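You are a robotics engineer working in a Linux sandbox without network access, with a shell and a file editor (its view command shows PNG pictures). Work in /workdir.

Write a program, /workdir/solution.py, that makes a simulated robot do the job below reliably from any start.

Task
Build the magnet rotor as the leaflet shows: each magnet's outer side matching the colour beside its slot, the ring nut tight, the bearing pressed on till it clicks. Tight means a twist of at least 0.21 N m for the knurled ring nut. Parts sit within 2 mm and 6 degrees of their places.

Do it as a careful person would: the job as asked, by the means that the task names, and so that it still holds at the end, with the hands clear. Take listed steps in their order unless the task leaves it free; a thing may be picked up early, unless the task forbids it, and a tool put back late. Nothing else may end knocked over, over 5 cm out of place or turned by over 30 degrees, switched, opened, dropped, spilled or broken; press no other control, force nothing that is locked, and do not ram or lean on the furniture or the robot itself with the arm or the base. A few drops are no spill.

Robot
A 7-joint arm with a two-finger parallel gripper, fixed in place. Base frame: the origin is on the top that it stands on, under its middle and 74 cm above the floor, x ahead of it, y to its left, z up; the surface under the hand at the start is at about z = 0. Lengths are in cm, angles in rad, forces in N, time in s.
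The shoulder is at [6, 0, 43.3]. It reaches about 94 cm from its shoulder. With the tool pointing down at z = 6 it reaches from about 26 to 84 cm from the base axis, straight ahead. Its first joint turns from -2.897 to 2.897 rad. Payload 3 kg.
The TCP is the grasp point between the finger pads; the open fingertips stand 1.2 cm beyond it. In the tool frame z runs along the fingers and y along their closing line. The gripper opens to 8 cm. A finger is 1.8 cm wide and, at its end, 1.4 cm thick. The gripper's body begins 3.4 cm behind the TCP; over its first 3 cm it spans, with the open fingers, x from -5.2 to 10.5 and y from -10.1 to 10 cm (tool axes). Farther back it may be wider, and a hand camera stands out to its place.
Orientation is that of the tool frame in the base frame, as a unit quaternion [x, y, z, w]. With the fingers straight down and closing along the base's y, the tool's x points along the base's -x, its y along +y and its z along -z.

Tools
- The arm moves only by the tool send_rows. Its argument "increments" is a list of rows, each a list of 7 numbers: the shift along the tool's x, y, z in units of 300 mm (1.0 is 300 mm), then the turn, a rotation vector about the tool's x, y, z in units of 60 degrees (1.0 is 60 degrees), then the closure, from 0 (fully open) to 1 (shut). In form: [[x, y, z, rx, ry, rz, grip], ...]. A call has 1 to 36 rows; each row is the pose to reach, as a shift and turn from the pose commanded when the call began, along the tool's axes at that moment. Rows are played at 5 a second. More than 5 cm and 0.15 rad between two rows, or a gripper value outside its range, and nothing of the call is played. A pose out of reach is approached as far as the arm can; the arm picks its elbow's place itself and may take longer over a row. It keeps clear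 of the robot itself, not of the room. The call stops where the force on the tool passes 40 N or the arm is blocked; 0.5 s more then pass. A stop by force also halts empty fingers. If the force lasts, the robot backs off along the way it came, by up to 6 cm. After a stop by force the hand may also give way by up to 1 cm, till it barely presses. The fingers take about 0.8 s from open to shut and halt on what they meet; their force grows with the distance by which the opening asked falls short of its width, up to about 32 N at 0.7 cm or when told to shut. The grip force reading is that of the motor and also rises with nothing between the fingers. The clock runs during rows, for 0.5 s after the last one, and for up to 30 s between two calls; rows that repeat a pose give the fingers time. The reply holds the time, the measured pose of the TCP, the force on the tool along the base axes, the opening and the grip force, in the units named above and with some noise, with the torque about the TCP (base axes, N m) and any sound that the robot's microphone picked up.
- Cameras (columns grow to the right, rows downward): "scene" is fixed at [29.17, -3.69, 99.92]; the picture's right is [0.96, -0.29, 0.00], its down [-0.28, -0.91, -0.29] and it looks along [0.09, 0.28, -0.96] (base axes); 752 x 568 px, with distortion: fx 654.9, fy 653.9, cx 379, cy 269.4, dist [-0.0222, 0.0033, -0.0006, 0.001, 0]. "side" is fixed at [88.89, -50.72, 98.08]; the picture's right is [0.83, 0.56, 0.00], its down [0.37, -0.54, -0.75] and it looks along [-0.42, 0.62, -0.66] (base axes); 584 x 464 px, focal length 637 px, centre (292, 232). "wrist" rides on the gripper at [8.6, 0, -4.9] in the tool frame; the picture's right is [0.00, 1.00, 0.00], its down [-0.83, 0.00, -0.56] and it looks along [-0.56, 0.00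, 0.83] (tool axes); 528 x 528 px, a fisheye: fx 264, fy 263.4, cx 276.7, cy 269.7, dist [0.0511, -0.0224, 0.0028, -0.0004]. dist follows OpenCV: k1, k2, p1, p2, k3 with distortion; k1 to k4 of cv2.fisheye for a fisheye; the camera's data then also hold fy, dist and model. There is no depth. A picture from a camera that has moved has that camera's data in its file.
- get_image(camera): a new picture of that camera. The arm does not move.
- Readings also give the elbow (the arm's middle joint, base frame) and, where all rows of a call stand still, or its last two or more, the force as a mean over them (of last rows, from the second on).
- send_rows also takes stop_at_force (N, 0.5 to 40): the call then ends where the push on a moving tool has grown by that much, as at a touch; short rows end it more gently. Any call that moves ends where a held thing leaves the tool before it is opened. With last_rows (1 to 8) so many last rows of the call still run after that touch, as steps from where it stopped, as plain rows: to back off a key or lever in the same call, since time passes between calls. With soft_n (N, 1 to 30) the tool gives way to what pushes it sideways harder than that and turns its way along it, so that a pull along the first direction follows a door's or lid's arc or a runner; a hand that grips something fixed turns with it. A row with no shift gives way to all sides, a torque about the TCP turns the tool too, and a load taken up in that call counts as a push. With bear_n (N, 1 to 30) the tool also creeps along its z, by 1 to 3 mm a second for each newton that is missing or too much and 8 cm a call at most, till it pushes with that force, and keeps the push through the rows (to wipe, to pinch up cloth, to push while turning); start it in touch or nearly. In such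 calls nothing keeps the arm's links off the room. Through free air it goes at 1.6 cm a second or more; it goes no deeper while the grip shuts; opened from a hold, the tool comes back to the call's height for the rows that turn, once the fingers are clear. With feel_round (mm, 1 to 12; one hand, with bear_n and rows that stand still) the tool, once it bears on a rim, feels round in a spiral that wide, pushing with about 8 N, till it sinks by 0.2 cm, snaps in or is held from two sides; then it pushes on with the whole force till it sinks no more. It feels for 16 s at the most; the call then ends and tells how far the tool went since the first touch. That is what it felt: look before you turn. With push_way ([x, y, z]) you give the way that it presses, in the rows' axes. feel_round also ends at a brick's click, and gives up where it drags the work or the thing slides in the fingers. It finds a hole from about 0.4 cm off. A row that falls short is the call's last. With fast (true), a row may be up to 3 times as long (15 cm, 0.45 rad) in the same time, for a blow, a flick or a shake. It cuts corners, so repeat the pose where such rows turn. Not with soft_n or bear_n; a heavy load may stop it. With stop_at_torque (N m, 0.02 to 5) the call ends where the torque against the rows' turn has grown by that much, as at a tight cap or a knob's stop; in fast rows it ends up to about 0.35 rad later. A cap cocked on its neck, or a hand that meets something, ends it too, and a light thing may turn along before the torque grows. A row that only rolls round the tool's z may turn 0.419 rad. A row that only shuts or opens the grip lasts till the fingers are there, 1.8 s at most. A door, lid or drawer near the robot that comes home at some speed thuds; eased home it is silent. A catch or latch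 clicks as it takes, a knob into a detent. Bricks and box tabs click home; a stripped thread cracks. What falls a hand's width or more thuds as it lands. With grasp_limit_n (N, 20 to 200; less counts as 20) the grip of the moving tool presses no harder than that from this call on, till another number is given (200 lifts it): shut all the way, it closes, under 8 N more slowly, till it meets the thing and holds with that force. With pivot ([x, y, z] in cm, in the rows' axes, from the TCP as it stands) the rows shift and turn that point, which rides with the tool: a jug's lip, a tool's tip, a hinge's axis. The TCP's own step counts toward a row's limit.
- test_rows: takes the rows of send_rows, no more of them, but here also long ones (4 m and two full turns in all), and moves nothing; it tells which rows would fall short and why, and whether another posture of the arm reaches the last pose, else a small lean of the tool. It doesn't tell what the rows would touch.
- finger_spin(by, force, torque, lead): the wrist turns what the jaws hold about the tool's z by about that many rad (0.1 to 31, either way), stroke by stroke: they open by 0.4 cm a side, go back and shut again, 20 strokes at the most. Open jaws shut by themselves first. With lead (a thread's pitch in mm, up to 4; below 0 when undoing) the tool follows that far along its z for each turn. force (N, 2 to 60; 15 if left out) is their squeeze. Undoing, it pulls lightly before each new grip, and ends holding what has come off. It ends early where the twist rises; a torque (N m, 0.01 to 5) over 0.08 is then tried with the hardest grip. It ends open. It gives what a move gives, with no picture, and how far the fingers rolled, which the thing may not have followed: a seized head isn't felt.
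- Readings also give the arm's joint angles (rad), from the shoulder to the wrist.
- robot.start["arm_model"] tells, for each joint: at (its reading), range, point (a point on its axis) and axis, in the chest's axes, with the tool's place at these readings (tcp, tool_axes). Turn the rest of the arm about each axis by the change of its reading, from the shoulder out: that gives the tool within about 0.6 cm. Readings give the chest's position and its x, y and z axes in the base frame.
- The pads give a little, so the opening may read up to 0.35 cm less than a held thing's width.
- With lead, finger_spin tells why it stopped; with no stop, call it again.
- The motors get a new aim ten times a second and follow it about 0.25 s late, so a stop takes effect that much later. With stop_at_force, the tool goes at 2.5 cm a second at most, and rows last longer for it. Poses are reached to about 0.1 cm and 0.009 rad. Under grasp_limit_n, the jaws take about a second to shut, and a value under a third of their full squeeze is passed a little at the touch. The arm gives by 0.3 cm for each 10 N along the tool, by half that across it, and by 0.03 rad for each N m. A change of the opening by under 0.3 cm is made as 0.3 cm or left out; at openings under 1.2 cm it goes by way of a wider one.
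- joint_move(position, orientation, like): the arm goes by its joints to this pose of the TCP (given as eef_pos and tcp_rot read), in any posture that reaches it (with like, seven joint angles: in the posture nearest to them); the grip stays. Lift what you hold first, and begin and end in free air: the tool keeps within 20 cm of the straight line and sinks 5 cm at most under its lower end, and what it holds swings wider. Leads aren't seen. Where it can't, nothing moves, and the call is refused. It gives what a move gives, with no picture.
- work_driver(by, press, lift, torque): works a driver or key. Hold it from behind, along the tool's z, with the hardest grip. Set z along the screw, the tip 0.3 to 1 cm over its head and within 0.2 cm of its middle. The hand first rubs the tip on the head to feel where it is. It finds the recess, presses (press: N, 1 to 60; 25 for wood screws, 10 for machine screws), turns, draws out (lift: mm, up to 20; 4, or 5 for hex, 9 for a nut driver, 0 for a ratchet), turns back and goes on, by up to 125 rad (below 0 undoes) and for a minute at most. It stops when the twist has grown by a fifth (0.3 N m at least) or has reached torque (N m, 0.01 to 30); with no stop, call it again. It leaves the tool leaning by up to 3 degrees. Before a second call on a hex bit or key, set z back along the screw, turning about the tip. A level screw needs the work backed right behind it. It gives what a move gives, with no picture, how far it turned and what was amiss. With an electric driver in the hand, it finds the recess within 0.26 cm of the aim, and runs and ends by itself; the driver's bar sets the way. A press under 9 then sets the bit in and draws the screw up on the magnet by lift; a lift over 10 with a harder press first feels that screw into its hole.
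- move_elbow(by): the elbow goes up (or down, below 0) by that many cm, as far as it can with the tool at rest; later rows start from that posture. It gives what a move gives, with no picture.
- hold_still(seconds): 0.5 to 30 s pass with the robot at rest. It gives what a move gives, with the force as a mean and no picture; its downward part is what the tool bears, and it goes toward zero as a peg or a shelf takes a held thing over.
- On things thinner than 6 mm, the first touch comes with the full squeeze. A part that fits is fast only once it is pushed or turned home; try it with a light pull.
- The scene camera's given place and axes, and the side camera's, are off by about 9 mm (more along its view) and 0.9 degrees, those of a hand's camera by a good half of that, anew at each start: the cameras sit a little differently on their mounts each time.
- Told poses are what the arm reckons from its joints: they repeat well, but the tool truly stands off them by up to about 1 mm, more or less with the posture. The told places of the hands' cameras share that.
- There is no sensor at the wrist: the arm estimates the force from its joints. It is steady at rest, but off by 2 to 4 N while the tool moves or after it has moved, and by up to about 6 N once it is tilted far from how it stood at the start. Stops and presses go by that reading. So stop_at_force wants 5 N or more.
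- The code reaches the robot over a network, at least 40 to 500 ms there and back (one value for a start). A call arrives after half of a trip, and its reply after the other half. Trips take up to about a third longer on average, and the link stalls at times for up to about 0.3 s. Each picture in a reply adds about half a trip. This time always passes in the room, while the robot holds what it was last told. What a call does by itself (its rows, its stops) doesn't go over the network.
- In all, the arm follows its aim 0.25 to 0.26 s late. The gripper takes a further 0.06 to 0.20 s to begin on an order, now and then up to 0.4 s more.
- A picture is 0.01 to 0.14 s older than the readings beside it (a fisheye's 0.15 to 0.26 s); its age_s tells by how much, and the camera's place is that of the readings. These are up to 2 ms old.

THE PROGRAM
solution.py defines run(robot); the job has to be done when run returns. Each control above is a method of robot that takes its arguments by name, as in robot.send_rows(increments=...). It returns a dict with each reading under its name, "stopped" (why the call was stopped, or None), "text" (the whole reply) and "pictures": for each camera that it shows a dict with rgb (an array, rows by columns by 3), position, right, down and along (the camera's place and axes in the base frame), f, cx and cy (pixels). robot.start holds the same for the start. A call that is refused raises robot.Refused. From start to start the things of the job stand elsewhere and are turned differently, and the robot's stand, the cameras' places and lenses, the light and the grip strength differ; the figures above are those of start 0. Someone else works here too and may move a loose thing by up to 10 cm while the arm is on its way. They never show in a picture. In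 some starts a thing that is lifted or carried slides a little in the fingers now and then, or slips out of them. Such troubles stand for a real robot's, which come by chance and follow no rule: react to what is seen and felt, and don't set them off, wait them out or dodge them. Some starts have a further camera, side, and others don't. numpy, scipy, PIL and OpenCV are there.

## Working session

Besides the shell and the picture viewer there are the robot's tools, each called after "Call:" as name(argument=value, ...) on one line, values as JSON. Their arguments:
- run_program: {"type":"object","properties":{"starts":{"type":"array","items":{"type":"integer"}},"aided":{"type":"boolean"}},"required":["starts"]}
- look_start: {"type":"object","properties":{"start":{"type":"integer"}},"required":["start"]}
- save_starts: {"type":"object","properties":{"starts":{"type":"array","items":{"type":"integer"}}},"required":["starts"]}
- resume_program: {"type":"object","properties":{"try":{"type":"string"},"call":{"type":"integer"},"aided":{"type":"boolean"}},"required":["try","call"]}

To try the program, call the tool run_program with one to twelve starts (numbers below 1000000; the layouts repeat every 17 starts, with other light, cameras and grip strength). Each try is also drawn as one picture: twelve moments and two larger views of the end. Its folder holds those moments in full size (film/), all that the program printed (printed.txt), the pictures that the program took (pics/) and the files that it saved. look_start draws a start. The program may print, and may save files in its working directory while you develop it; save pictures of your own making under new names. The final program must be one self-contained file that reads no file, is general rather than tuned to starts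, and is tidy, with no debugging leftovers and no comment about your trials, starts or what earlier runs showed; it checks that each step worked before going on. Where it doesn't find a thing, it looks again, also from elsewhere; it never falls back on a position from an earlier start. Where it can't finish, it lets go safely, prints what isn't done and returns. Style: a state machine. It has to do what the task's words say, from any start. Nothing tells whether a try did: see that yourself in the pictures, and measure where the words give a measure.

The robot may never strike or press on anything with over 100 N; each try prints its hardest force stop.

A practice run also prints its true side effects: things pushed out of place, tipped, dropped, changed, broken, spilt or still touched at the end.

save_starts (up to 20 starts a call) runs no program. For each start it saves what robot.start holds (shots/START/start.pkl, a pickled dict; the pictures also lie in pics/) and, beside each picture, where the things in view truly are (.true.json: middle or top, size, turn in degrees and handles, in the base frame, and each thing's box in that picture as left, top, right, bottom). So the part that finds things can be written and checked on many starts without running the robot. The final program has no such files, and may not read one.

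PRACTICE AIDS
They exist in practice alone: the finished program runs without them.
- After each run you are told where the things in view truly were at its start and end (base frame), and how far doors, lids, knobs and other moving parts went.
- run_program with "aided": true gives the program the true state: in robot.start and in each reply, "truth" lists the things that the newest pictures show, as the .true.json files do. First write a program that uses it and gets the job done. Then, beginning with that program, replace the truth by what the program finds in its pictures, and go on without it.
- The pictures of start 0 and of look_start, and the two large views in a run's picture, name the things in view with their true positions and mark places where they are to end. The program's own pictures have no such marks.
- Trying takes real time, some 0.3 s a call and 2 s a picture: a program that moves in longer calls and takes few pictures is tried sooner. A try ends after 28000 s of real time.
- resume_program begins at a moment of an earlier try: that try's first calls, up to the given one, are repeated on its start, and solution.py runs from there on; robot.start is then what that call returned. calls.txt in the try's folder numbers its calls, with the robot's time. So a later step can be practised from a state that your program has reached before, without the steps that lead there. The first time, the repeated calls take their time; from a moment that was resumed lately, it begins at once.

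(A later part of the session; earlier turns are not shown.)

```bash
cd /workdir; ls; ls src dev runs; wc -l src/*.py; cat src/a_head.py src/b_shapes.py src/b_things.py
```

```text
dev
pics
runs
shots
solution.py
src
start0
dev:
cam.py
corr10.npy
d1.py
dbg.py
drop.py
e1.py
e2.py
e3.py
e4.py
e5.py
e6.py
e7.py
e8.py
fake.py
kin.py
lib0.py
lib1.py
log.py
meas.py
mk.sh
mont.py
show.sh
stats.py
t.py
t1.py
t10.py
t11.py
t12.py
t13.py
t14.py
t15.py
t16.py
t17.py
t2.py
t3.py
t4.py
t5.py
t6.py
t7.py
t8.py
t9.py
view0.py
vis.py

runs:
002_start0
003_start10
004_start0
005_start10
006_start10
007_start10
008_start10
009_start10
010_start10
011_start10
012_start0
012_start15
013_start10
014_start1
014_start10
015_start0
015_start11
015_start12
015_start13
015_start2
015_start3
015_start4
015_start5
015_start6
015_start7
015_start8
015_start9
016_start8
017_start17
017_start31
017_start32
018_start18
018_start20
018_start21
018_start22
018_start24
018_start26
018_start27
018_start28
018_start29
018_start33
018_start34
018_start8

src:
a_head.py
b_shapes.py
b_things.py
c_arm.py
d_view.py
e_find.py
f_bench.py
g_scout.py
h_job.py
  105 src/a_head.py
  104 src/b_shapes.py
  211 src/b_things.py
  298 src/c_arm.py
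  202 src/d_view.py
  144 src/e_find.py
  238 src/f_bench.py
  216 src/g_scout.py
  332 src/h_job.py
 1850 total
"""Builds the magnet rotor: shaft, core, six magnets, balancing plate, ring nut, bearing.

Lengths are in cm, angles in rad, forces in N; places are in the base frame unless said otherwise.
"""
import re
import time
from collections import namedtuple
from functools import cached_property
from itertools import islice, product

import cv2
import numpy as np
from scipy import ndimage
from scipy.optimize import least_squares
from scipy.spatial.transform import Rotation

TAU = 2 * np.pi
UP = np.array([0.0, 0.0, 1.0])


class Trouble(Exception):
    """A step did not work out; the state machine decides how to go on."""


# ---------------------------------------------------------------- geometry

def turn(vector):
    return Rotation.from_rotvec(vector).as_matrix()


def wrap(angle, period=TAU):
    return (angle + period / 2) % period - period / 2


def heading(angle):
    """Level unit vector(s) at this angle."""
    return np.stack([np.cos(angle), np.sin(angle), np.zeros_like(angle)], axis=-1)


def bearing_of(vector):
    return np.arctan2(vector[1], vector[0])


def turn_between(a, b):
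    """The shortest turn, as a vector, that takes one unit vector to another."""
    axis = np.cross(a, b)
    return axis * np.arctan2(np.linalg.norm(axis), a @ b) / (np.linalg.norm(axis) + 1e-12)


def flat_distance(a, b):
    return float(np.hypot(a[0] - b[0], a[1] - b[1]))


class Pose(namedtuple("Pose", "p R")):
    """A place and an orientation; a * b is b, given in a's frame, seen from outside."""

    def __mul__(self, other):
        return Pose(self.p + self.R @ other.p, self.R @ other.R)

    def inverse(self):
        return Pose(-self.R.T @ self.p, self.R.T)

    def apply(self, points):
        return np.asarray(points, float) @ self.R.T + self.p

    def moved(self, shift):
        return Pose(self.p + shift, self.R)

    def raised(self, height):
        return self.moved(height * UP)

    def at_height(self, z):
        return self.raised(z - self.p[2])

    def turned(self, vector, about=None):
        about = self.p if about is None else about
        return Pose(about + turn(vector) @ (self.p - about), turn(vector) @ self.R)

    def angle_to(self, other):
        return Rotation.from_matrix(other.R @ self.R.T).as_rotvec()

    def toward(self, other, share):
        return Pose(self.p + share * (other.p - self.p), turn(share * self.angle_to(other)) @ self.R)

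    @property
    def yaw(self):
        return bearing_of(self.R[:, 0])


def upright(place, yaw=0.0):
    return Pose(np.array(place, float), turn(yaw * UP))


def tool_pose(place, yaw, lean=0.0):
    """Fingers down, the camera's side toward yaw; a lean above 0 tips the wrist to that side."""
    return Pose(np.array(place, float), turn(yaw * UP) @ turn([0, lean, 0]) @ np.diag([1.0, -1.0, -1.0]))


def along(poses, step=2.0):
    """Poses at short steps on straight lines through these."""
    way = [poses[0]]
    for a, b in zip(poses, poses[1:]):
        count = int(max(np.linalg.norm(b.p - a.p), 12 * np.linalg.norm(a.angle_to(b))) / step) + 1
        way += [a.toward(b, k / count) for k in range(1, count + 1)]
    return way


# ---------------------------------------------------------------- shapes

class Solid(namedtuple("Solid", "middle half round")):
    """A box along its frame's axes, or the upright cylinder that fills such a box."""

    def blocks(self, eye, points):
        """Tells for each point whether the solid lies between it and the eye."""
        start, half = points - self.middle, self.half - 0.02
        ray = eye - points + 1e-9
        ends = np.stack([(-half - start) / ray, (half - start) / ray])
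        enter, leave = ends.min(axis=0).max(axis=-1).clip(min=0), ends.max(axis=0).min(axis=-1).clip(max=1)
        if not self.round:
            return enter < leave
        start, ray = start[..., :2], ray[..., :2]
        nearest = np.clip(-(start * ray).sum(axis=-1) / (ray * ray).sum(axis=-1), enter, leave)
        return (enter < leave) & (np.linalg.norm(start + nearest[..., None] * ray, axis=-1) < half[0])

    def distance(self, points):
        """How far outside each point lies; below 0 inside."""
        offset = np.abs(points - self.middle)
        if self.round:
            offset[:, 0], offset[:, 1] = np.hypot(offset[:, 0], offset[:, 1]), 0
        outside = offset - self.half
        return np.linalg.norm(np.maximum(outside, 0), axis=1) + np.minimum(outside.max(axis=1), 0)

    def rim(self, z, inset=0.0, step=0.12):
        """The outline at a height, as rows of a point and a direction."""
        half_x, half_y = self.half[:2] - inset
        outline = circle(half_x, z, step) if self.round else rectangle(half_x, half_y, z, step)
        return shifted(outline, upright([*self.middle[:2], 0]))

    def edges(self, eye):
        """The lines that bound the solid as seen from the eye."""
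        bottom, top = self.middle[2] - self.half[2], self.middle[2] + self.half[2]
        if self.round:
            grazing = np.arccos(min(1.0, self.half[0] / flat_distance(eye, self.middle)))
            corners = self.half[0] * heading(bearing_of(eye - self.middle) + np.array([-grazing, grazing]))
        else:
            corners = self.half * [[1, 1, 0], [1, -1, 0], [-1, 1, 0], [-1, -1, 0]]
        sides = [line(self.middle + corner - self.half[2] * UP, self.middle + corner + self.half[2] * UP)
                 for corner in corners]
        return np.vstack([self.rim(bottom), self.rim(top), *sides])

    def surface(self):
        """Points on the wall and the top."""
        bottom, top = self.middle[2] - self.half[2], self.middle[2] + self.half[2]
        step = np.clip(self.half[:2].min() / 2, 0.3, 0.7) + self.half[:2].min() / 20
        levels = [(z, 0.0) for z in np.arange(top, bottom, -max(step, 0.8))]
        levels += [(top, inset) for inset in np.arange(step, self.half[:2].min(), step)]
        return np.vstack([self.rim(z, inset, step)[:, 0] for z, inset in levels])


def box(x_from, x_to, y_from, y_to, z_from, z_to, is_round=False):
    low, high = np.array([x_from, y_from, z_from], float), np.array([x_to, y_to, z_to], float)
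    return Solid((low + high) / 2, np.abs(high - low) / 2, is_round)


def block(length, width, z_from, z_to):
    return box(-length / 2, length / 2, -width / 2, width / 2, z_from, z_to)


def cylinder(diameter, z_from, z_to):
    return block(diameter, diameter, z_from, z_to)._replace(round=True)


def line(start, end, step=0.12):
    start, way = np.array(start, float), np.subtract(end, start)
    count = int(np.linalg.norm(way) / step) + 1
    return np.array([[start + (k + 0.5) / count * way, way / np.linalg.norm(way)] for k in range(count)])


def circle(radius, z, step=0.12):
    angles = np.linspace(0, TAU, int(TAU * radius / step) + 3, endpoint=False)
    return np.stack([radius * heading(angles) + z * UP, heading(angles + TAU / 4)], axis=1)


def rectangle(half_x, half_y, z, step=0.12):
    corners = [[half_x, half_y, z], [-half_x, half_y, z], [-half_x, -half_y, z], [half_x, -half_y, z]]
    return np.vstack([line(corners[k - 1], corners[k], step) for k in range(4)])


def shifted(edges, pose):
    return np.stack([pose.apply(edges[:, 0]), edges[:, 1] @ pose.R.T], axis=1)


def repeated(edges, place, count):
    """Copies of edges at a place, evenly round the axis."""
    return np.vstack([shifted(edges, upright([0, 0, 0], k * TAU / count) * upright(place)) for k in range(count)])


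def ring(inner, outer, z):
    """Points on a level ring."""
    return np.vstack([circle(radius, z, 0.15)[:, 0] for radius in np.arange(inner, outer + 0.01, 0.15)])


def frame(half_x, half_y, width, z):
    """Points on a level frame round a rectangle."""
    return np.vstack([rectangle(half_x + out, half_y + out, z)[:, 0] for out in np.arange(0, width + 0.01, 0.15)])


def lattice(x, y, z):
    return np.stack(np.meshgrid(x, y, z), axis=-1).reshape(-1, 3)


# ---------------------------------------------------------------- the things of the job

class Colour(namedtuple("Colour", "ranges wanted")):
    """Ranges of tint against the bare table; a | b is either of two colours, ~a is anything but a."""

    def holds(self, tints):
        inside = [((tints > low) & (tints < high)).all(axis=-1) for low, high in self.ranges]
        return np.any(inside, axis=0) == self.wanted

    def __or__(self, other):
        return Colour(self.ranges + other.ranges, True)

    def __invert__(self):
        return Colour(self.ranges, not self.wanted)


def tint(light, warm, green):
    return Colour([np.transpose([light, warm, green])], True)


TABLE = tint((-0.5, 0.3), (-0.15, 0.07), (-0.09, 0.09))
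STEEL = tint((-0.45, 0.8), (0.055, 0.22), (-0.08, 0.05))
BLACK = tint((-4, -0.52), (-0.35, 0.45), (-0.25, 0.2))
BRASS = tint((-0.7, 1.1), (0.55, 1.8), (0.08, 0.5))
ORANGE = tint((-1.1, 0.8), (0.36, 2.2), (-0.28, 0.06))
RED = tint((-1.3, 0.7), (0.35, 2.8), (-1.2, -0.17))
BLUE = tint((-1.3, 0.7), (-2.2, -0.33), (-0.45, 0.12))
BEIGE = tint((0.15, 1.0), (0.19, 0.45), (-0.08, 0.07))
PAPER = tint((0.55, 2.5), (-0.1, 0.33), (-0.12, 0.1))


class Kind:
    """A thing's shape, standing on its frame's origin, with the lines and the coloured patches that show on it.

    It looks the same again after a turn by period; 0 is for round things.
    """

    def __init__(self, name, solids, marks=(), patches=(), period=0.0):
        self.name, self.solids, self.marks, self.patches, self.period = name, solids, list(marks), patches, period
        self.height = max(solid.middle[2] + solid.half[2] for solid in solids)

    @cached_property
    def surface(self):
        return np.vstack([solid.surface() for solid in self.solids])

    @cached_property
    def rims(self):
        return np.vstack([solid.rim(solid.middle[2] + side * solid.half[2], step=0.3)[:, 0]
                          for solid in self.solids for side in (-1, 1)])


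Fallen = namedtuple("Fallen", "colour body width tilts")


class Part(Kind):
    """A part of the rotor: where it is gripped, how wide it is there, and the heights of its foot when it
    first meets the rotor, when it has slid on, and when it is home.

    fallen is for when it lies anyhow: its colour from all sides, points in it that the pads should cover, how wide it
    is there, and the tilts, best first, at which it is let go to stand it up. A reversible part has two like ends.
    """

    def __init__(self, name, grip, width, heights, fallen, reversible=True, **looks):
        super().__init__(name, **looks)
        self.grip, self.width, self.fallen, self.reversible = grip, width, fallen, reversible
        self.entry, self.rest, self.seat = heights


class Thing(namedtuple("Thing", "kind pose")):
    def at(self, pose):
        return Thing(self.kind, pose)

    @property
    def centre(self):
        return self.pose.apply(self.kind.height / 2 * UP)

    @property
    def lowest(self):
        return self.pose.apply(self.kind.rims)[:, 2].min()

    @property
    def stands(self):
        return self.pose.R[2, 2] > 0.999

    def turned(self, vector):
        return self.at(self.pose.turned(vector, self.centre))

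    def reversed(self):
        return self.turned(np.pi * self.pose.R[:, 0])

    def edges(self, eye):
        """The lines that face the eye, in the thing's own frame."""
        eye = self.pose.inverse().apply(eye)
        return np.vstack([solid.edges(eye) for solid in self.kind.solids] + self.kind.marks)

    def blocks(self, eye, points):
        own = self.pose.inverse()
        eye, points = own.apply(eye), own.apply(points)
        return np.any([solid.blocks(eye, points) for solid in self.kind.solids], axis=0)

    def clearance(self, points):
        """The least distance from the thing to these points."""
        near = self.pose.inverse().apply(points[np.abs(points - self.pose.p).max(axis=1) < 28])
        return min(solid.distance(near).min(initial=10.0) for solid in self.kind.solids)


class Backdrop(Thing):
    """A thing that could be taken for whatever stands in front of it, and so hides that too."""

    def blocks(self, eye, points):
        return super().blocks(eye, eye + (points - eye) * eye[2] / np.maximum(eye[2] - points[..., 2:], 1.0))


def surface_of(things):
    return np.vstack([thing.pose.apply(thing.kind.surface) for thing in things])


def spine(z_from, z_to, half_x=0.0, half_y=0.0):
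    """Points on a part's axis between two heights, and so far to the sides of it."""
    return lattice(np.unique([-half_x, 0, half_x]), np.unique([-half_y, 0, half_y]), np.linspace(z_from, z_to, 19))


def core_paint(side):
    """Points on the three red paint marks of the core, or for side -1 on the blue ones."""
    return repeated(line([0, -0.5, 3], [0, 0.5, 3]), [side * 2.66, 0, 0], 3)[:, 0]


def magnet_paint(side):
    """Points on the red half of a magnet, or for side -1 on the blue half."""
    across = np.linspace(-0.6, 0.6, 7)
    return np.vstack([lattice(side * np.array([0.08, 0.12, 0.16]), across, 2.92),
                      lattice(side * 0.25, across, np.linspace(0.3, 2.7, 6))])


def leaflet_row(height, *stretches):
    return LEAFLET_LEAN.apply(np.vstack([line([a, height, 0], [b, height, 0], 0.3)[:, 0] for a, b in stretches]))


SLOT_RADIUS = 2.05
RACK_POCKETS = [upright([3.2 * (k - 2.5), 0, 0.4]) for k in range(6)]
LEAFLET_LEAN = Pose(np.zeros(3), turn([1.103, 0, 0]))

SHAFT = Part(
    "shaft", grip=10.4, width=0.95, heights=(3.0, 1.2, 1.2), reversible=False,
    fallen=Fallen(~TABLE, spine(5.2, 6.8), 1.4, [0, 1.0]),
    solids=[cylinder(1.2, 0, 1.8), cylinder(2, 1.8, 3.4), cylinder(5.3, 3.4, 4), cylinder(1.4, 4, 7.6),
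            cylinder(1.1, 7.6, 9.4), cylinder(0.95, 9.4, 10.86)],
    marks=[circle(0.56, 8.4), circle(0.35, 11)],
    patches=[(STEEL, ring(1, 2.4, 4)), (~STEEL, ring(2.9, 3.3, 4)), (~BLACK, ring(1.8, 2.4, 4))])
CORE = Part(
    "core", grip=3.0, width=5.8, heights=(12.2, 5.2, 5.2), reversible=False, period=TAU / 3,
    fallen=Fallen(~TABLE, spine(0.3, 2.7), 5.8, [0, 0.25, 0.45, 1.6, 1.75]),
    solids=[cylinder(5.8, 0, 3)],
    marks=[circle(0.78, 3), repeated(rectangle(0.29, 0.84, 3), [SLOT_RADIUS, 0, 0], 6),
           repeated(rectangle(0.23, 0.67, 3), [2.65, 0, 0], 6)],
    patches=[(RED, core_paint(1)), (BLUE, core_paint(-1)), (~BLUE, ring(1, 1.6, 3))])
MAGNET = Part(
    "magnet", grip=3.2, width=1.6, heights=(8.2, 5.2, 5.2), period=TAU,
    fallen=Fallen(RED | BLUE, spine(0.4, 2.5, 0.17, 0.5), 1.6, [0]),
    solids=[block(0.46, 1.58, 0.02, 2.9)],
    marks=[shifted(rectangle(1.46, 0.81, 0), Pose(1.46 * UP, turn([0, TAU / 4, 0])))],
    patches=[(RED, magnet_paint(1)), (BLUE, magnet_paint(-1))])
PLATE = Part(
    "plate", grip=1.35, width=5.7, heights=(12.2, 8.2, 8.2), fallen=Fallen(BRASS, spine(0, 0.8), 5.7, [0, 0.3, 0.6]),
    solids=[cylinder(5.66, 0, 0.8)], marks=[circle(0.78, 0.8)],
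    patches=[(BRASS, ring(1.1, 2.6, 0.8)), (~BRASS, ring(3.2, 3.7, 0.8))])
NUT = Part(
    "ring nut", grip=1.45, width=2.8, heights=(12.2, 9.6, 9.0), fallen=Fallen(BLACK, spine(0, 1.2), 2.8, [0, 0.3]),
    solids=[cylinder(2.72, 0, 1.2)], marks=[circle(0.6, 1.2)],
    patches=[(BLACK, ring(0.15, 1.2, 1.2)), (~BLACK, ring(2, 2.3, 0.6))])
BEARING = Part(
    "bearing", grip=1.35, width=2.6, heights=(12.2, 10.7, 10.6), fallen=Fallen(~TABLE, spine(0, 0.8), 2.6, [0, 0.3]),
    solids=[cylinder(2.6, 0, 0.8)], marks=[circle(0.7, 0.8, 0.08), circle(1.06, 0.8, 0.08)],
    patches=[(ORANGE, ring(0.8, 0.95, 0.8)), (~ORANGE, ring(1.4, 1.85, 0.8)), (~RED, ring(1.4, 1.85, 0.8))])
ORDER = [SHAFT, CORE, *[MAGNET] * 6, PLATE, NUT, BEARING]

FIXTURE = Kind(
    "fixture", [block(7, 7, 0, 0.6), cylinder(4.8, 0.6, 3)], [repeated(circle(0.4, 0.65, 0.06), [2.7, 2.7, 0], 4)],
    [(BLUE, ring(0.9, 2.2, 3)), (BLACK, frame(2.7, 2.7, 0.6, 0.6)), (TABLE, frame(4.2, 4.2, 0.8, 0))], TAU / 4)
RACK = Kind("rack", [block(20.9, 3, 0, 1.4)], period=TAU / 2,
            patches=[(BEIGE, frame(9.9, 0.95, 0.3, 1.4)), (~BEIGE, frame(11, 2.1, 0.5, 1.4))])
STAND = Kind("stand", [block(6.4, 4, 0, 0.6), cylinder(2.8, 0.6, 2.6)], period=TAU / 2,
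             patches=[(BEIGE, frame(2.2, 1.2, 0.6, 0.6)), (~BEIGE, frame(3.7, 2.5, 0.5, 0.6))])
LEAFLET = Kind("leaflet", [box(-21, 21, 0, 29.7, -0.2, 0)])
LEAFLET_FOOT = Kind(
    "leaflet", [box(-21, 21, 0, 0.1, 0, 0.1)], period=TAU,
    patches=[(TABLE, lattice(np.arange(-21, 21, 0.3), [-1.0, -1.7], 0)),
             (~PAPER, leaflet_row(1.5, (-23.5, -21.5), (21.5, 23.5))),
             *((PAPER, leaflet_row(height, (-20.5, 20.5))) for height in (0.9, 3, 9, 16))])
PLATFORM = Thing(Kind("platform", [box(-19, 14.8, -12.6, 21.6, 6.6, 10.25)]), upright([0, 0, 0]))

FINGERTIP = 1.2
PALM = box(-2.2, 2.2, -10.2, 10.2, -11.5, -3.4)
WRIST = [box(-5.3, -2.2, -1.9, 1.9, -8.5, -4.4), box(7, 11.2, -1.7, 1.7, -8.8, -4.7), cylinder(10.5, -27, -10),
         box(2.2, 7.5, -0.7, 0.7, -10.4, -6.8), box(-2.5, 5, -10, 10, -15.5, -11)]
PADS = box(-0.9, 0.9, -9, 9, -0.9, FINGERTIP)
HAND_CORNERS = [[11.2, 0, -4.7], [-5.3, 0, -4.4]]  # what comes lowest when the tool leans


def tip_drop(lean):
    """How far the fingertips reach below the TCP at this lean."""
    return FINGERTIP * np.cos(lean) + 0.9 * abs(np.sin(lean))


def hand(pose, gap, rest=WRIST):
    """The gripper at this opening, with the rest of the hand."""
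    fingers = [box(-0.95, 0.95, side * gap / 2, side * (gap / 2 + thickness), z_from, z_to) for side in (-1, 1)
               for thickness, z_from, z_to in ((1.45, -0.6, FINGERTIP), (2.0, -1.6, -0.6), (2.7, -3.4, -1.6))]
    return Thing(Kind("hand", [PALM, *fingers, *rest]), pose)
```

```bash
cd /workdir; cat src/c_arm.py src/d_view.py
```

```text
# ---------------------------------------------------------------- the arm

class Kinematics:
    """The arm's joints, from the model that the robot gives."""

    FAMILIES = ([0.0, 0.5, 0.0, 2.3, 0.0, 0.4, 0.0],  # elbow up, to the left, to the right
                [1.3, 1.0, -1.0, 2.5, 1.7, 0.8, -1.1],
                [-1.3, 1.0, 1.0, 2.5, -1.7, 0.8, 1.1])

    def __init__(self, start):
        model, chest = start["arm_model"], np.array(start["chest position"])
        self.zero = np.array(model["at"])
        self.low, self.high = np.array(model["range"]).T + [[0.04], [-0.04]]
        self.low[5] = max(self.low[5], -0.3)  # beyond this the hand comes too near the forearm
        self.points = np.array(model["point"]) + chest
        self.axes = np.array(model["axis"]) / np.linalg.norm(model["axis"], axis=1)[:, None]
        self.tool = Pose(np.array(model["tcp"]) + chest, np.array(model["tool_axes"]).T)
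        self.skew = np.array([np.cross(np.eye(3), axis) for axis in self.axes])
        self.shoulder = self.points[0]

    def forward(self, joints):
        """The tool's pose, and a point on each joint's axis and its direction."""
        angle = (joints - self.zero)[:, None, None]
        turns = np.eye(3) + np.sin(angle) * self.skew + (1 - np.cos(angle)) * (self.skew @ self.skew)
        R, shift, points, axes = np.eye(3), np.zeros(3), np.empty((7, 3)), np.empty((7, 3))
        for k in range(7):
            points[k], axes[k] = R @ self.points[k] + shift, R @ self.axes[k]
            R = R @ turns[k]
            shift = points[k] - R @ self.points[k]
        return Pose(shift, R) * self.tool, points, axes

    def solve(self, pose, joints):
        """Joint angles near the given ones that reach the pose, or None."""
        for _ in range(30):
            tool, points, axes = self.forward(joints)
            error = np.r_[(pose.p - tool.p) / 30, tool.angle_to(pose)]
            if np.abs(error).max() < 5e-4:
                return joints
            jacobian = np.r_[np.cross(axes, tool.p - points).T / 30, axes.T]
            free = np.ones(7)
            for _ in range(2):
                step = free * (jacobian.T @ np.linalg.solve((jacobian * free) @ jacobian.T + 1e-4 * np.eye(6), error))
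                free = free * ~(((joints <= self.low) & (step < 0)) | ((joints >= self.high) & (step > 0)))
            joints = np.clip(joints + step * min(1.0, 0.4 / np.abs(step).max()), self.low, self.high)
        return None

    def follow(self, poses, joints):
        """The joint angles along a way, or None where it can't be followed."""
        track = []
        for pose in poses:
            before, joints = joints, self.solve(pose, joints)
            if joints is None or (track and np.abs(joints - before).max() > 0.5):
                return None
            track.append(joints)
        return np.array(track)

    def seeds(self, pose):
        """A first guess of the joint angles for each family of postures."""
        side = bearing_of(pose.p - self.shoulder)
        middle = (self.low[6] + self.high[6]) / 2
        for family in self.FAMILIES:
            joints = np.array(family)
            joints[0] += side
            joints[6] = middle + wrap(joints[6] + side + np.pi - pose.yaw - middle)
            yield np.clip(joints, self.low, self.high)

    def roomy(self, first, last, share, height):
        """An elbow-up posture with the tool well out and at this height, at a share of the way between two others."""
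        sides = [bearing_of(self.forward(joints)[0].p - self.shoulder) for joints in (first, last)]
        side, joints = np.interp(share, [0, 1], sides), np.array(self.FAMILIES[0])
        joints[0], joints[6] = side, np.interp(share, [0, 1], [first[6], last[6]])
        place = self.shoulder * [1, 1, 0] + 48 * heading(side) + height * UP
        solved = self.solve(tool_pose(place, self.forward(joints)[0].yaw), joints)
        return joints if solved is None else solved

    def legs(self, first, last):
        """Postures, a short way apart, that keep the tool level and at its height from one posture to another."""
        count = int((np.abs(last - first) / [1.2, 1, 1, 1, 1, 1, 2.5]).max()) + 1
        heights = np.linspace(*(self.forward(joints)[0].p[2] for joints in (first, last)), count + 1)
        legs = []
        for between, height in zip(np.linspace(first, last, count + 1)[1:-1], heights[1:]):
            tool = self.forward(between)[0]
            level = self.solve(tool_pose(tool.at_height(height).p, tool.yaw), between)
            legs.append(between if level is None else level)
        return legs + [last]

    def strain(self, track):
        """Grows as the joints come near their ends."""
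        room = np.minimum(track - self.low, self.high - track).min(axis=0)
        wanted = np.array([0.3, 0.15, 0.3, 0.12, 0.3, 0.2, 0.35])
        return float((np.maximum(1 - room / wanted, 0) ** 2).sum())

    def link_clearance(self, joints, obstacles):
        """The least distance between the forearm and the obstacles."""
        _, points, _ = self.forward(joints)
        spine = np.linspace(points[3], points[4], 8)
        high = obstacles[obstacles[:, 2] > spine[:, 2].min() - 12]
        return float(np.linalg.norm(high[:, None] - spine, axis=2).min()) - 7.5 if len(high) else 10.0


HIGH, LOW = 32.0, 17.0  # travel heights: above the leaflet, and above the parts

Route = namedtuple("Route", "way joints cost")  # poses from the travel height down, and the joints at the first


class Arm:
    """Moves the hand and keeps track of the pose that was commanded last."""

    def __init__(self, robot):
        self.robot, self.reply = robot, robot.start
        self.kinematics = Kinematics(robot.start)
        self.aim = self.pose
        self.gap_asked = min(8.0, self.gap)
        self.load = self.width = None  # what the hand holds, placed in the tool frame, and how wide that is
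        self.travel_height = HIGH
        self.way_out = []
        self.sounds = []

    @property
    def pose(self):
        return Pose(np.array(self.reply["eef_pos"], float), Rotation.from_quat(self.reply["tcp_rot"]).as_matrix())

    @property
    def joints(self):
        return np.array(self.reply["joint angles"], float)

    @property
    def gap(self):
        return self.reply["finger_gap"]

    def call(self, control, **arguments):
        """Works one of the robot's controls; gives why it was stopped, or None."""
        try:
            self.reply = getattr(self.robot, control)(**arguments)
        except self.robot.Refused as refusal:
            raise Trouble(f"{control} was refused: {refusal}") from None
        if self.reply.get("heard"):
            self.sounds.append(str(self.reply["heard"]))
        self.aim = self.pose
        return self.reply["stopped"]

    def is_at(self, goal):
        return np.linalg.norm(self.pose.p - goal.p) < 0.2 and np.linalg.norm(self.pose.angle_to(goal)) < 0.02

    def send(self, poses, gap=None, **options):
        """Plays these poses as rows; gives why the call was stopped, or None."""
        self.gap_asked = self.gap_asked if gap is None else gap
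        closure = float(np.clip(1 - self.gap_asked / 8, 0, 1))
        rows = [[*map(float, self.aim.R.T @ (pose.p - self.aim.p) / 30),
                 *map(float, self.aim.R.T @ self.aim.angle_to(pose) / (TAU / 6)), closure] for pose in poses]
        stopped = self.call("send_rows", increments=rows, **options)
        if not stopped and "bear_n" not in options and self.is_at(poses[-1]):
            self.aim = poses[-1]
        return stopped

    def steps(self, goal, step, turn_step=0.13):
        count = int(np.ceil(max(np.linalg.norm(goal.p - self.aim.p) / step,
                                np.linalg.norm(self.aim.angle_to(goal)) / turn_step, 1)))
        return [self.aim.toward(goal, k / count) for k in range(1, count + 1)]

    def move(self, goal, step=3.0, gap=None, rest=0):
        """A straight move through free air."""
        for _ in range(4):
            stopped = self.send((self.steps(goal, step) + [goal] * rest)[:36], gap)
            if stopped:
                raise Trouble(f"the arm was stopped: {stopped}")
            if self.is_at(goal):
                return
        raise Trouble("the arm can't reach its aim")

    def reach(self, goal):
        """Comes to rest at a pose, unless the tool is there."""
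        if not self.is_at(goal):
            self.move(goal, rest=1)

    def place_exactly(self, goal, step=1.5, within=0.03):
        """Moves, then takes out what error is left."""
        self.move(goal, step, rest=1)
        for _ in range(4):
            if flat_distance(self.pose.p, goal.p) < within and abs(self.pose.p[2] - goal.p[2]) < 2 * within:
                break
            self.aim = self.aim.toward(self.pose, 0.5)
            self.move(goal, rest=1)

    def touch(self, goal, force, step=0.25):
        """Moves slowly until something is met; tells whether it was."""
        for _ in range(4):
            rows = self.steps(goal, step)
            if self.send(rows[:36], stop_at_force=force):
                return True
            if len(rows) <= 36:
                break
        return False

    def bear_down(self, force, poses=None, **options):
        """Pushes straight down with this force, at rest or through these poses."""
        return self.send(poses or [self.aim] * 6, bear_n=force, push_way=(-self.aim.R[2]).tolist(), **options)

    def set_gap(self, gap):
        self.send([self.aim] * 3, gap)

    def grips(self, width):
        """Tells whether the fingers stand as they do on a thing of this width."""
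        return -0.4 < self.gap - width < 0.2

    def take(self, part, width):
        """Notes that the fingers hold this part, which they have drawn to their middle."""
        load = part.at(self.pose.inverse() * part.pose)
        self.load, self.width = load.at(load.pose.moved(load.centre * [0, -1, 0])), width

    def held(self):
        """What the hand holds, as a list of things in the base frame."""
        return [self.load.at(self.pose * self.load.pose)] if self.load else []

    @staticmethod
    def room(poses, gap, obstacles, load=None):
        """The least distance between the obstacles and the hand, with a load, at these poses."""
        things = [hand(pose, gap) for pose in poses] + [load.at(pose * load.pose) for pose in poses if load]
        return min(thing.clearance(obstacles) for thing in things)

    def route(self, poses, gap, obstacles, load=None):
        """Plans the way from the travel height down through these poses; None if there is none."""
        kinematics, best = self.kinematics, None
        outward = heading(bearing_of(poses[0].p - kinematics.shoulder))
        for shift in (0.0, 5.0, 10.0, -5.0):
            gate = poses[0].at_height(max(self.travel_height, poses[0].p[2])).moved(shift * outward)
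            if shift and self.room(along([gate, poses[0]]), gap, obstacles, load) < 1.0:
                continue
            way_up = along([*poses[::-1], gate, gate.raised(3)], 3.0)
            for family, seed in enumerate(kinematics.seeds(poses[-1])):
                track = kinematics.follow(way_up, seed)
                if track is None or kinematics.link_clearance(track[0], obstacles) < 1.0:
                    continue
                cost = kinematics.strain(track) + 0.25 * (family > 0) + 0.02 * abs(shift)
                if best is None or cost < best.cost:
                    best = Route([gate, *poses], track[-1], cost)
                if best.cost < 0.2:
                    return best
        return best

    def leave(self):
        """Goes straight up, then back out the way that it came in."""
        while self.way_out:
            pose = self.way_out[0]
            if flat_distance(pose.p, self.aim.p) < 4.0:
                pose = self.aim.at_height(max(pose.p[2], self.aim.p[2]))
            if np.linalg.norm(pose.p - self.aim.p) > 0.5:
                self.move(pose)
            self.way_out.pop(0)

    def is_free(self, legs, obstacles):
        """Tells whether the hand, its load and the forearm keep well clear from each posture to the next."""
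        track = np.vstack([np.linspace(a, b, 9)[1:] for a, b in zip(legs, legs[1:])])[:-1]
        poses = [self.kinematics.forward(joints)[0] for joints in track]
        return (min(pose.p[2] for pose in poses) > self.travel_height - 2.5
                and self.room(poses, 8.0, obstacles, self.load) > 2.0
                and min(self.kinematics.link_clearance(joints, obstacles) for joints in track) > 2.0)

    def transfers(self, route):
        """Lists of postures from over the tool to over a route: the lowest and the most direct first."""
        kinematics = self.kinematics
        for lift, stops in sorted(product((0, 3, 7, 12, 17, 23), range(3)), key=lambda way: way[0] + 8 * way[1]):
            height = self.travel_height + lift
            first, last = (kinematics.solve(pose.at_height(max(pose.p[2], height)), joints)
                           for pose, joints in ((self.aim, self.joints), (route.way[0], route.joints)))
            if first is not None and last is not None:
                shares = np.linspace(0, 1, stops) if stops > 1 else [0.5] * stops
                postures = [first, *(kinematics.roomy(first, last, share, height + 6) for share in shares), last]
                yield [first] + [leg for a, b in zip(postures, postures[1:]) for leg in kinematics.legs(a, b)]

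    def travel(self, route, obstacles, gap=None):
        """Goes by the joints to the top of a route."""
        self.leave()
        gate = route.way[0]
        legs = next((legs for legs in self.transfers(route) if self.is_free(legs, obstacles)), None)
        if legs is None:
            raise Trouble("no free way for the arm")
        poses = [self.kinematics.forward(joints)[0] for joints in legs]
        if poses[0].p[2] > self.aim.p[2] + 0.3:
            self.move(poses[0])
        for pose, joints in zip(poses[1:], legs[1:]):
            self.swing_to(pose, joints)
        self.way_out = [route.way[1], gate] if flat_distance(gate.p, route.way[1].p) > 1 else [gate]
        if not self.is_at(gate) or gap not in (None, self.gap_asked):
            self.move(gate, gap=gap, rest=1)

    def swing_to(self, goal, joints):
        try:
            stopped = self.call("joint_move", position=goal.p.tolist(), like=joints.tolist(),
                                orientation=Rotation.from_matrix(goal.R).as_quat().tolist())
        except Trouble:
            return self.move(goal)
        if stopped:
            raise Trouble(f"the arm was stopped: {stopped}")
        if self.is_at(goal):
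            self.aim = goal


# ---------------------------------------------------------------- pictures

def sample(image, pixels):
    where = pixels.reshape(len(pixels), -1, 2).astype(np.float32)
    return cv2.remap(image, where, None, cv2.INTER_LINEAR).reshape(*pixels.shape[:-1], 3)


def grid(middle, half, step):
    """A level square of points; the rows run along x."""
    offsets = step * np.arange(-round(half / step), round(half / step) + 1)
    x, y = np.meshgrid(offsets, offsets)
    return middle + np.stack([x, y, 0 * x], axis=-1)


class View:
    """A picture and the camera that took it; hand is the gripper, where the camera rides on it."""

    def __init__(self, picture, hand=None, mount=None):
        axes = Rotation.from_matrix(np.array([picture["right"], picture["down"], picture["along"]]).T)
        self.told = Pose(np.array(picture["position"], float), axes.as_matrix())
        self.camera = self.told if mount is None else self.told * mount
        self.focal = np.array([picture["f"], picture.get("fy", picture["f"])], float)
        self.centre = np.array([picture["cx"], picture["cy"]], float)
        self.lens = np.r_[picture.get("dist", []), np.zeros(5)]
        self.fisheye = picture.get("model") == "fisheye"
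        self.image = cv2.GaussianBlur(np.asarray(picture["rgb"], np.float32), (0, 0), 0.7)
        self.hand = hand

    def project(self, points):
        seen = (points - self.camera.p) @ self.camera.R
        across, depth, k = seen[..., :2], seen[..., 2:], self.lens
        if self.fisheye:
            radius = np.linalg.norm(across, axis=-1, keepdims=True) + 1e-9
            angle = np.arctan2(radius, depth)
            flat = across / radius * angle * np.polyval([k[3], k[2], k[1], k[0], 1], angle ** 2)
        else:
            flat = across / np.maximum(depth, 1.0)
            square = np.minimum((flat ** 2).sum(axis=-1, keepdims=True), 2.0)
            flat = flat * np.polyval([k[4], k[1], k[0], 1], square)
        return flat * self.focal + self.centre

    @cached_property
    def tints(self):
        """For each pixel: how much lighter, warmer and greener it is than the bare table round it."""
        tints = np.log(self.image + 4) @ np.float32([[1 / 3, 1, -0.5], [1 / 3, 0, 1], [1 / 3, -1, -0.5]])
        ground = grid(self.camera.at_height(0).p, 1.2 * self.camera.p[2], self.camera.p[2] / 25).reshape(-1, 3)
        ground = ground[self.shows(ground, [PLATFORM]) & (np.linalg.norm(ground, axis=1) < 90)]
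        seen = sample(tints, self.project(ground))
        alike = (np.abs(seen[:, None] - seen[::3]) < [0.3, 0.08, 0.06]).all(axis=2)
        table = np.median(seen[alike[:, (alike.sum(axis=0) * (seen[::3, 0] < 5.0)).argmax()]], axis=0)
        small, local = cv2.resize(tints, None, fx=0.25, fy=0.25, interpolation=cv2.INTER_AREA) - table, 0
        for leeway in ([0.55, 0.08, 0.06], [0.3, 0.05, 0.05]):
            bare = (np.abs(small - local) < leeway).all(axis=2, keepdims=True).astype(np.float32)
            local = cv2.GaussianBlur(small * bare, (0, 0), 7) / (cv2.GaussianBlur(bare, (0, 0), 7)[..., None] + 0.01)
        return tints - table - cv2.resize(local, tints.shape[1::-1])

    def has_colour(self, points, colour):
        return colour.holds(sample(self.tints, self.project(points)))

    def shows(self, points, things=()):
        """Tells for each point whether it is in the picture, and behind neither the hand nor the things."""
        pixels, size = self.project(points), np.array(self.image.shape[1::-1])
        shown = ((pixels > 4) & (pixels < size - 5)).all(axis=-1)
        if self.fisheye:
            shown &= np.linalg.norm((pixels - self.centre) / self.focal, axis=-1) < 1.0
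        for thing in [*things, self.hand] if self.hand else things:
            shown &= ~thing.blocks(self.camera.p, points)
        return shown


class Outline:
    """The edges of a thing that a view should show, and where the picture has them."""

    def __init__(self, view, thing, others=()):
        edges = thing.edges(view.camera.p)
        self.view, self.edges = view, edges[view.shows(thing.pose.apply(edges[:, 0]), [thing, *others])]
        placed = shifted(self.edges, thing.pose)
        along = view.project(placed[:, 0] + 0.01 * placed[:, 1]) - view.project(placed[:, 0])
        self.normals = along[:, ::-1] * [1, -1] / (np.linalg.norm(along, axis=1, keepdims=True) + 1e-9)
        self.pixels = self.weights = None

    def drawn(self, pose):
        return self.view.project(pose.apply(self.edges[:, 0]))

    def sharpness(self, pixels):
        """From 0 to 1: how much the colour changes across the edges at these pixels."""
        ahead, behind = (np.sqrt(sample(self.view.image, pixels + side * self.normals) + 4) for side in (0.9, -0.9))
        change = np.linalg.norm(ahead - behind, axis=-1)
        return change / (change + 1.0)

    def snap(self, pose, reach):
        """Looks for the true edges within so many pixels of where this pose puts them."""
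        ladder = np.arange(-reach - 0.25, reach + 0.26, 0.25)
        pixels = self.drawn(pose) + ladder[:, None, None] * self.normals
        sharp = self.sharpness(pixels)
        peaks = (sharp[1:-1] >= sharp[:-2]) & (sharp[1:-1] >= sharp[2:])
        liked = sharp[1:-1] * peaks * (1 - 0.4 * (ladder[1:-1, None] / reach) ** 2)
        best, each = liked.argmax(axis=0), np.arange(len(self.edges))
        self.pixels = pixels[best + 1, each]
        self.weights = np.clip((liked[best, each] - 0.15) / 0.4, 0, 1)

    def misfit(self, pose):
        return ((self.drawn(pose) - self.pixels) * self.normals).sum(axis=1)

    def agreement(self, pose):
        """For each edge point, from 0 to 1: how well the picture bears it out."""
        return self.weights * (np.abs(self.misfit(pose)) < 1.0)


def likeness(thing, views, others=(), poses=None, unseen=0.0):
    """The share of a thing's own colours that the views show, at its pose or at each of several near it.

    It is unseen where all its patches are hidden.
    """
    placings = [thing.pose] if poses is None else poses
    hits, count = np.full(len(placings), unseen), 1
    for view in views:
        for colour, points in thing.kind.patches:
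            shown = points[view.shows(thing.pose.apply(points), [thing, *others])]
            if colour.wanted and len(shown):
                hits += view.has_colour(np.array([pose.apply(shown) for pose in placings]), colour).sum(axis=1)
                count += len(shown)
    return float(hits[0] / count) if poses is None else hits / count


def displaced(pose, twist):
    return pose.turned(twist[3:]).moved(twist[:3])


def freedom(x=0.0, y=0.0, z=0.0, yaw=0.0):
    """The ways in which an upright thing may be off, each as a shift and turn of the likely size."""
    twists = np.diag([x, y, z, 0, 0, yaw])
    return twists[twists.any(axis=1)]


def pivot(thing, point, vector):
    """The twist that turns a thing round a point."""
    return np.r_[np.cross(vector, thing.pose.p - point), vector]


def fit(thing, views, twists, others=()):
    """Moves a thing along the twists until its edges lie on the pictures'; also gives how well they do."""
    def place(amounts):
        return displaced(thing.pose, amounts @ twists)

    def outlines_at(amounts):
        outlines = (Outline(view, thing.at(place(amounts)), others) for view in views)
        return [outline for outline in outlines if len(outline.edges) > 10]

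    def best_of(trials):
        poses = [place(trial) for trial in trials]
        score = sum(outline.sharpness(np.array([outline.drawn(pose) for pose in poses])).sum(axis=1)
                    for outline in outlines)
        score *= 1 + likeness(thing, views, others, poses)
        return trials[np.argmax(score * (1 - 0.01 * (trials ** 2).sum(axis=1)))]

    def misfits(amounts):
        pose = place(amounts)
        return np.concatenate([outline.weights * outline.misfit(pose) for outline in outlines] + [0.3 * amounts])

    amounts, unit = np.zeros(len(twists)), np.eye(len(twists))
    outlines, ladder = outlines_at(amounts), np.linspace(-2, 2, 21)
    if not outlines:
        return thing, 0.0
    amounts = best_of(np.array([a * unit[0] + b * unit[1] for a in ladder for b in ladder]))
    for direction in unit[::-1]:
        amounts = best_of(amounts + np.outer(ladder, direction))
    for reach in (3.0, 2.0, 1.5):
        outlines = outlines_at(amounts) or outlines
        for outline in outlines:
            outline.snap(place(amounts), reach)
        amounts = least_squares(misfits, amounts, loss="cauchy", f_scale=0.5).x
    agreement = np.concatenate([outline.agreement(place(amounts)) for outline in outlines])
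    return thing.at(place(amounts)), float(agreement.mean())


def fit_mount(fixture, sightings, others=()):
    """How the camera truly sits on the hand, from views paired with where each puts the fixture.

    Gives the correction of the camera's pose, the fixture, and how well the pictures bear them out.
    """
    def unpack(values):
        mount = displaced(upright([0, 0, 0]), values[:6] * [0.5, 0.5, 0.5, 0.01, 0.01, 0.01])
        for view, _ in sightings:
            view.camera = view.told * mount
        return mount, displaced(fixture.pose, values[6:] @ freedom(x=2, y=2, yaw=0.1))

    def misfits(values):
        pose = unpack(values)[1]
        return np.concatenate([outline.weights * outline.misfit(pose) for outline in outlines] + [0.3 * values])

    values = np.zeros(9)
    for loss, reach in (("soft_l1", 2.5), ("cauchy", 2.5), ("cauchy", 1.5)):
        outlines = [Outline(view, seen, others) for view, seen in sightings]
        for outline, (_, seen) in zip(outlines, sightings):
            outline.snap(seen.pose, reach)
        values = least_squares(misfits, values, loss=loss, f_scale=0.5).x
        mount, pose = unpack(values)
        sightings = [(view, fixture.at(pose)) for view, _ in sightings]
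    return mount, fixture.at(pose), float(np.concatenate([outline.agreement(pose) for outline in outlines]).mean())
```

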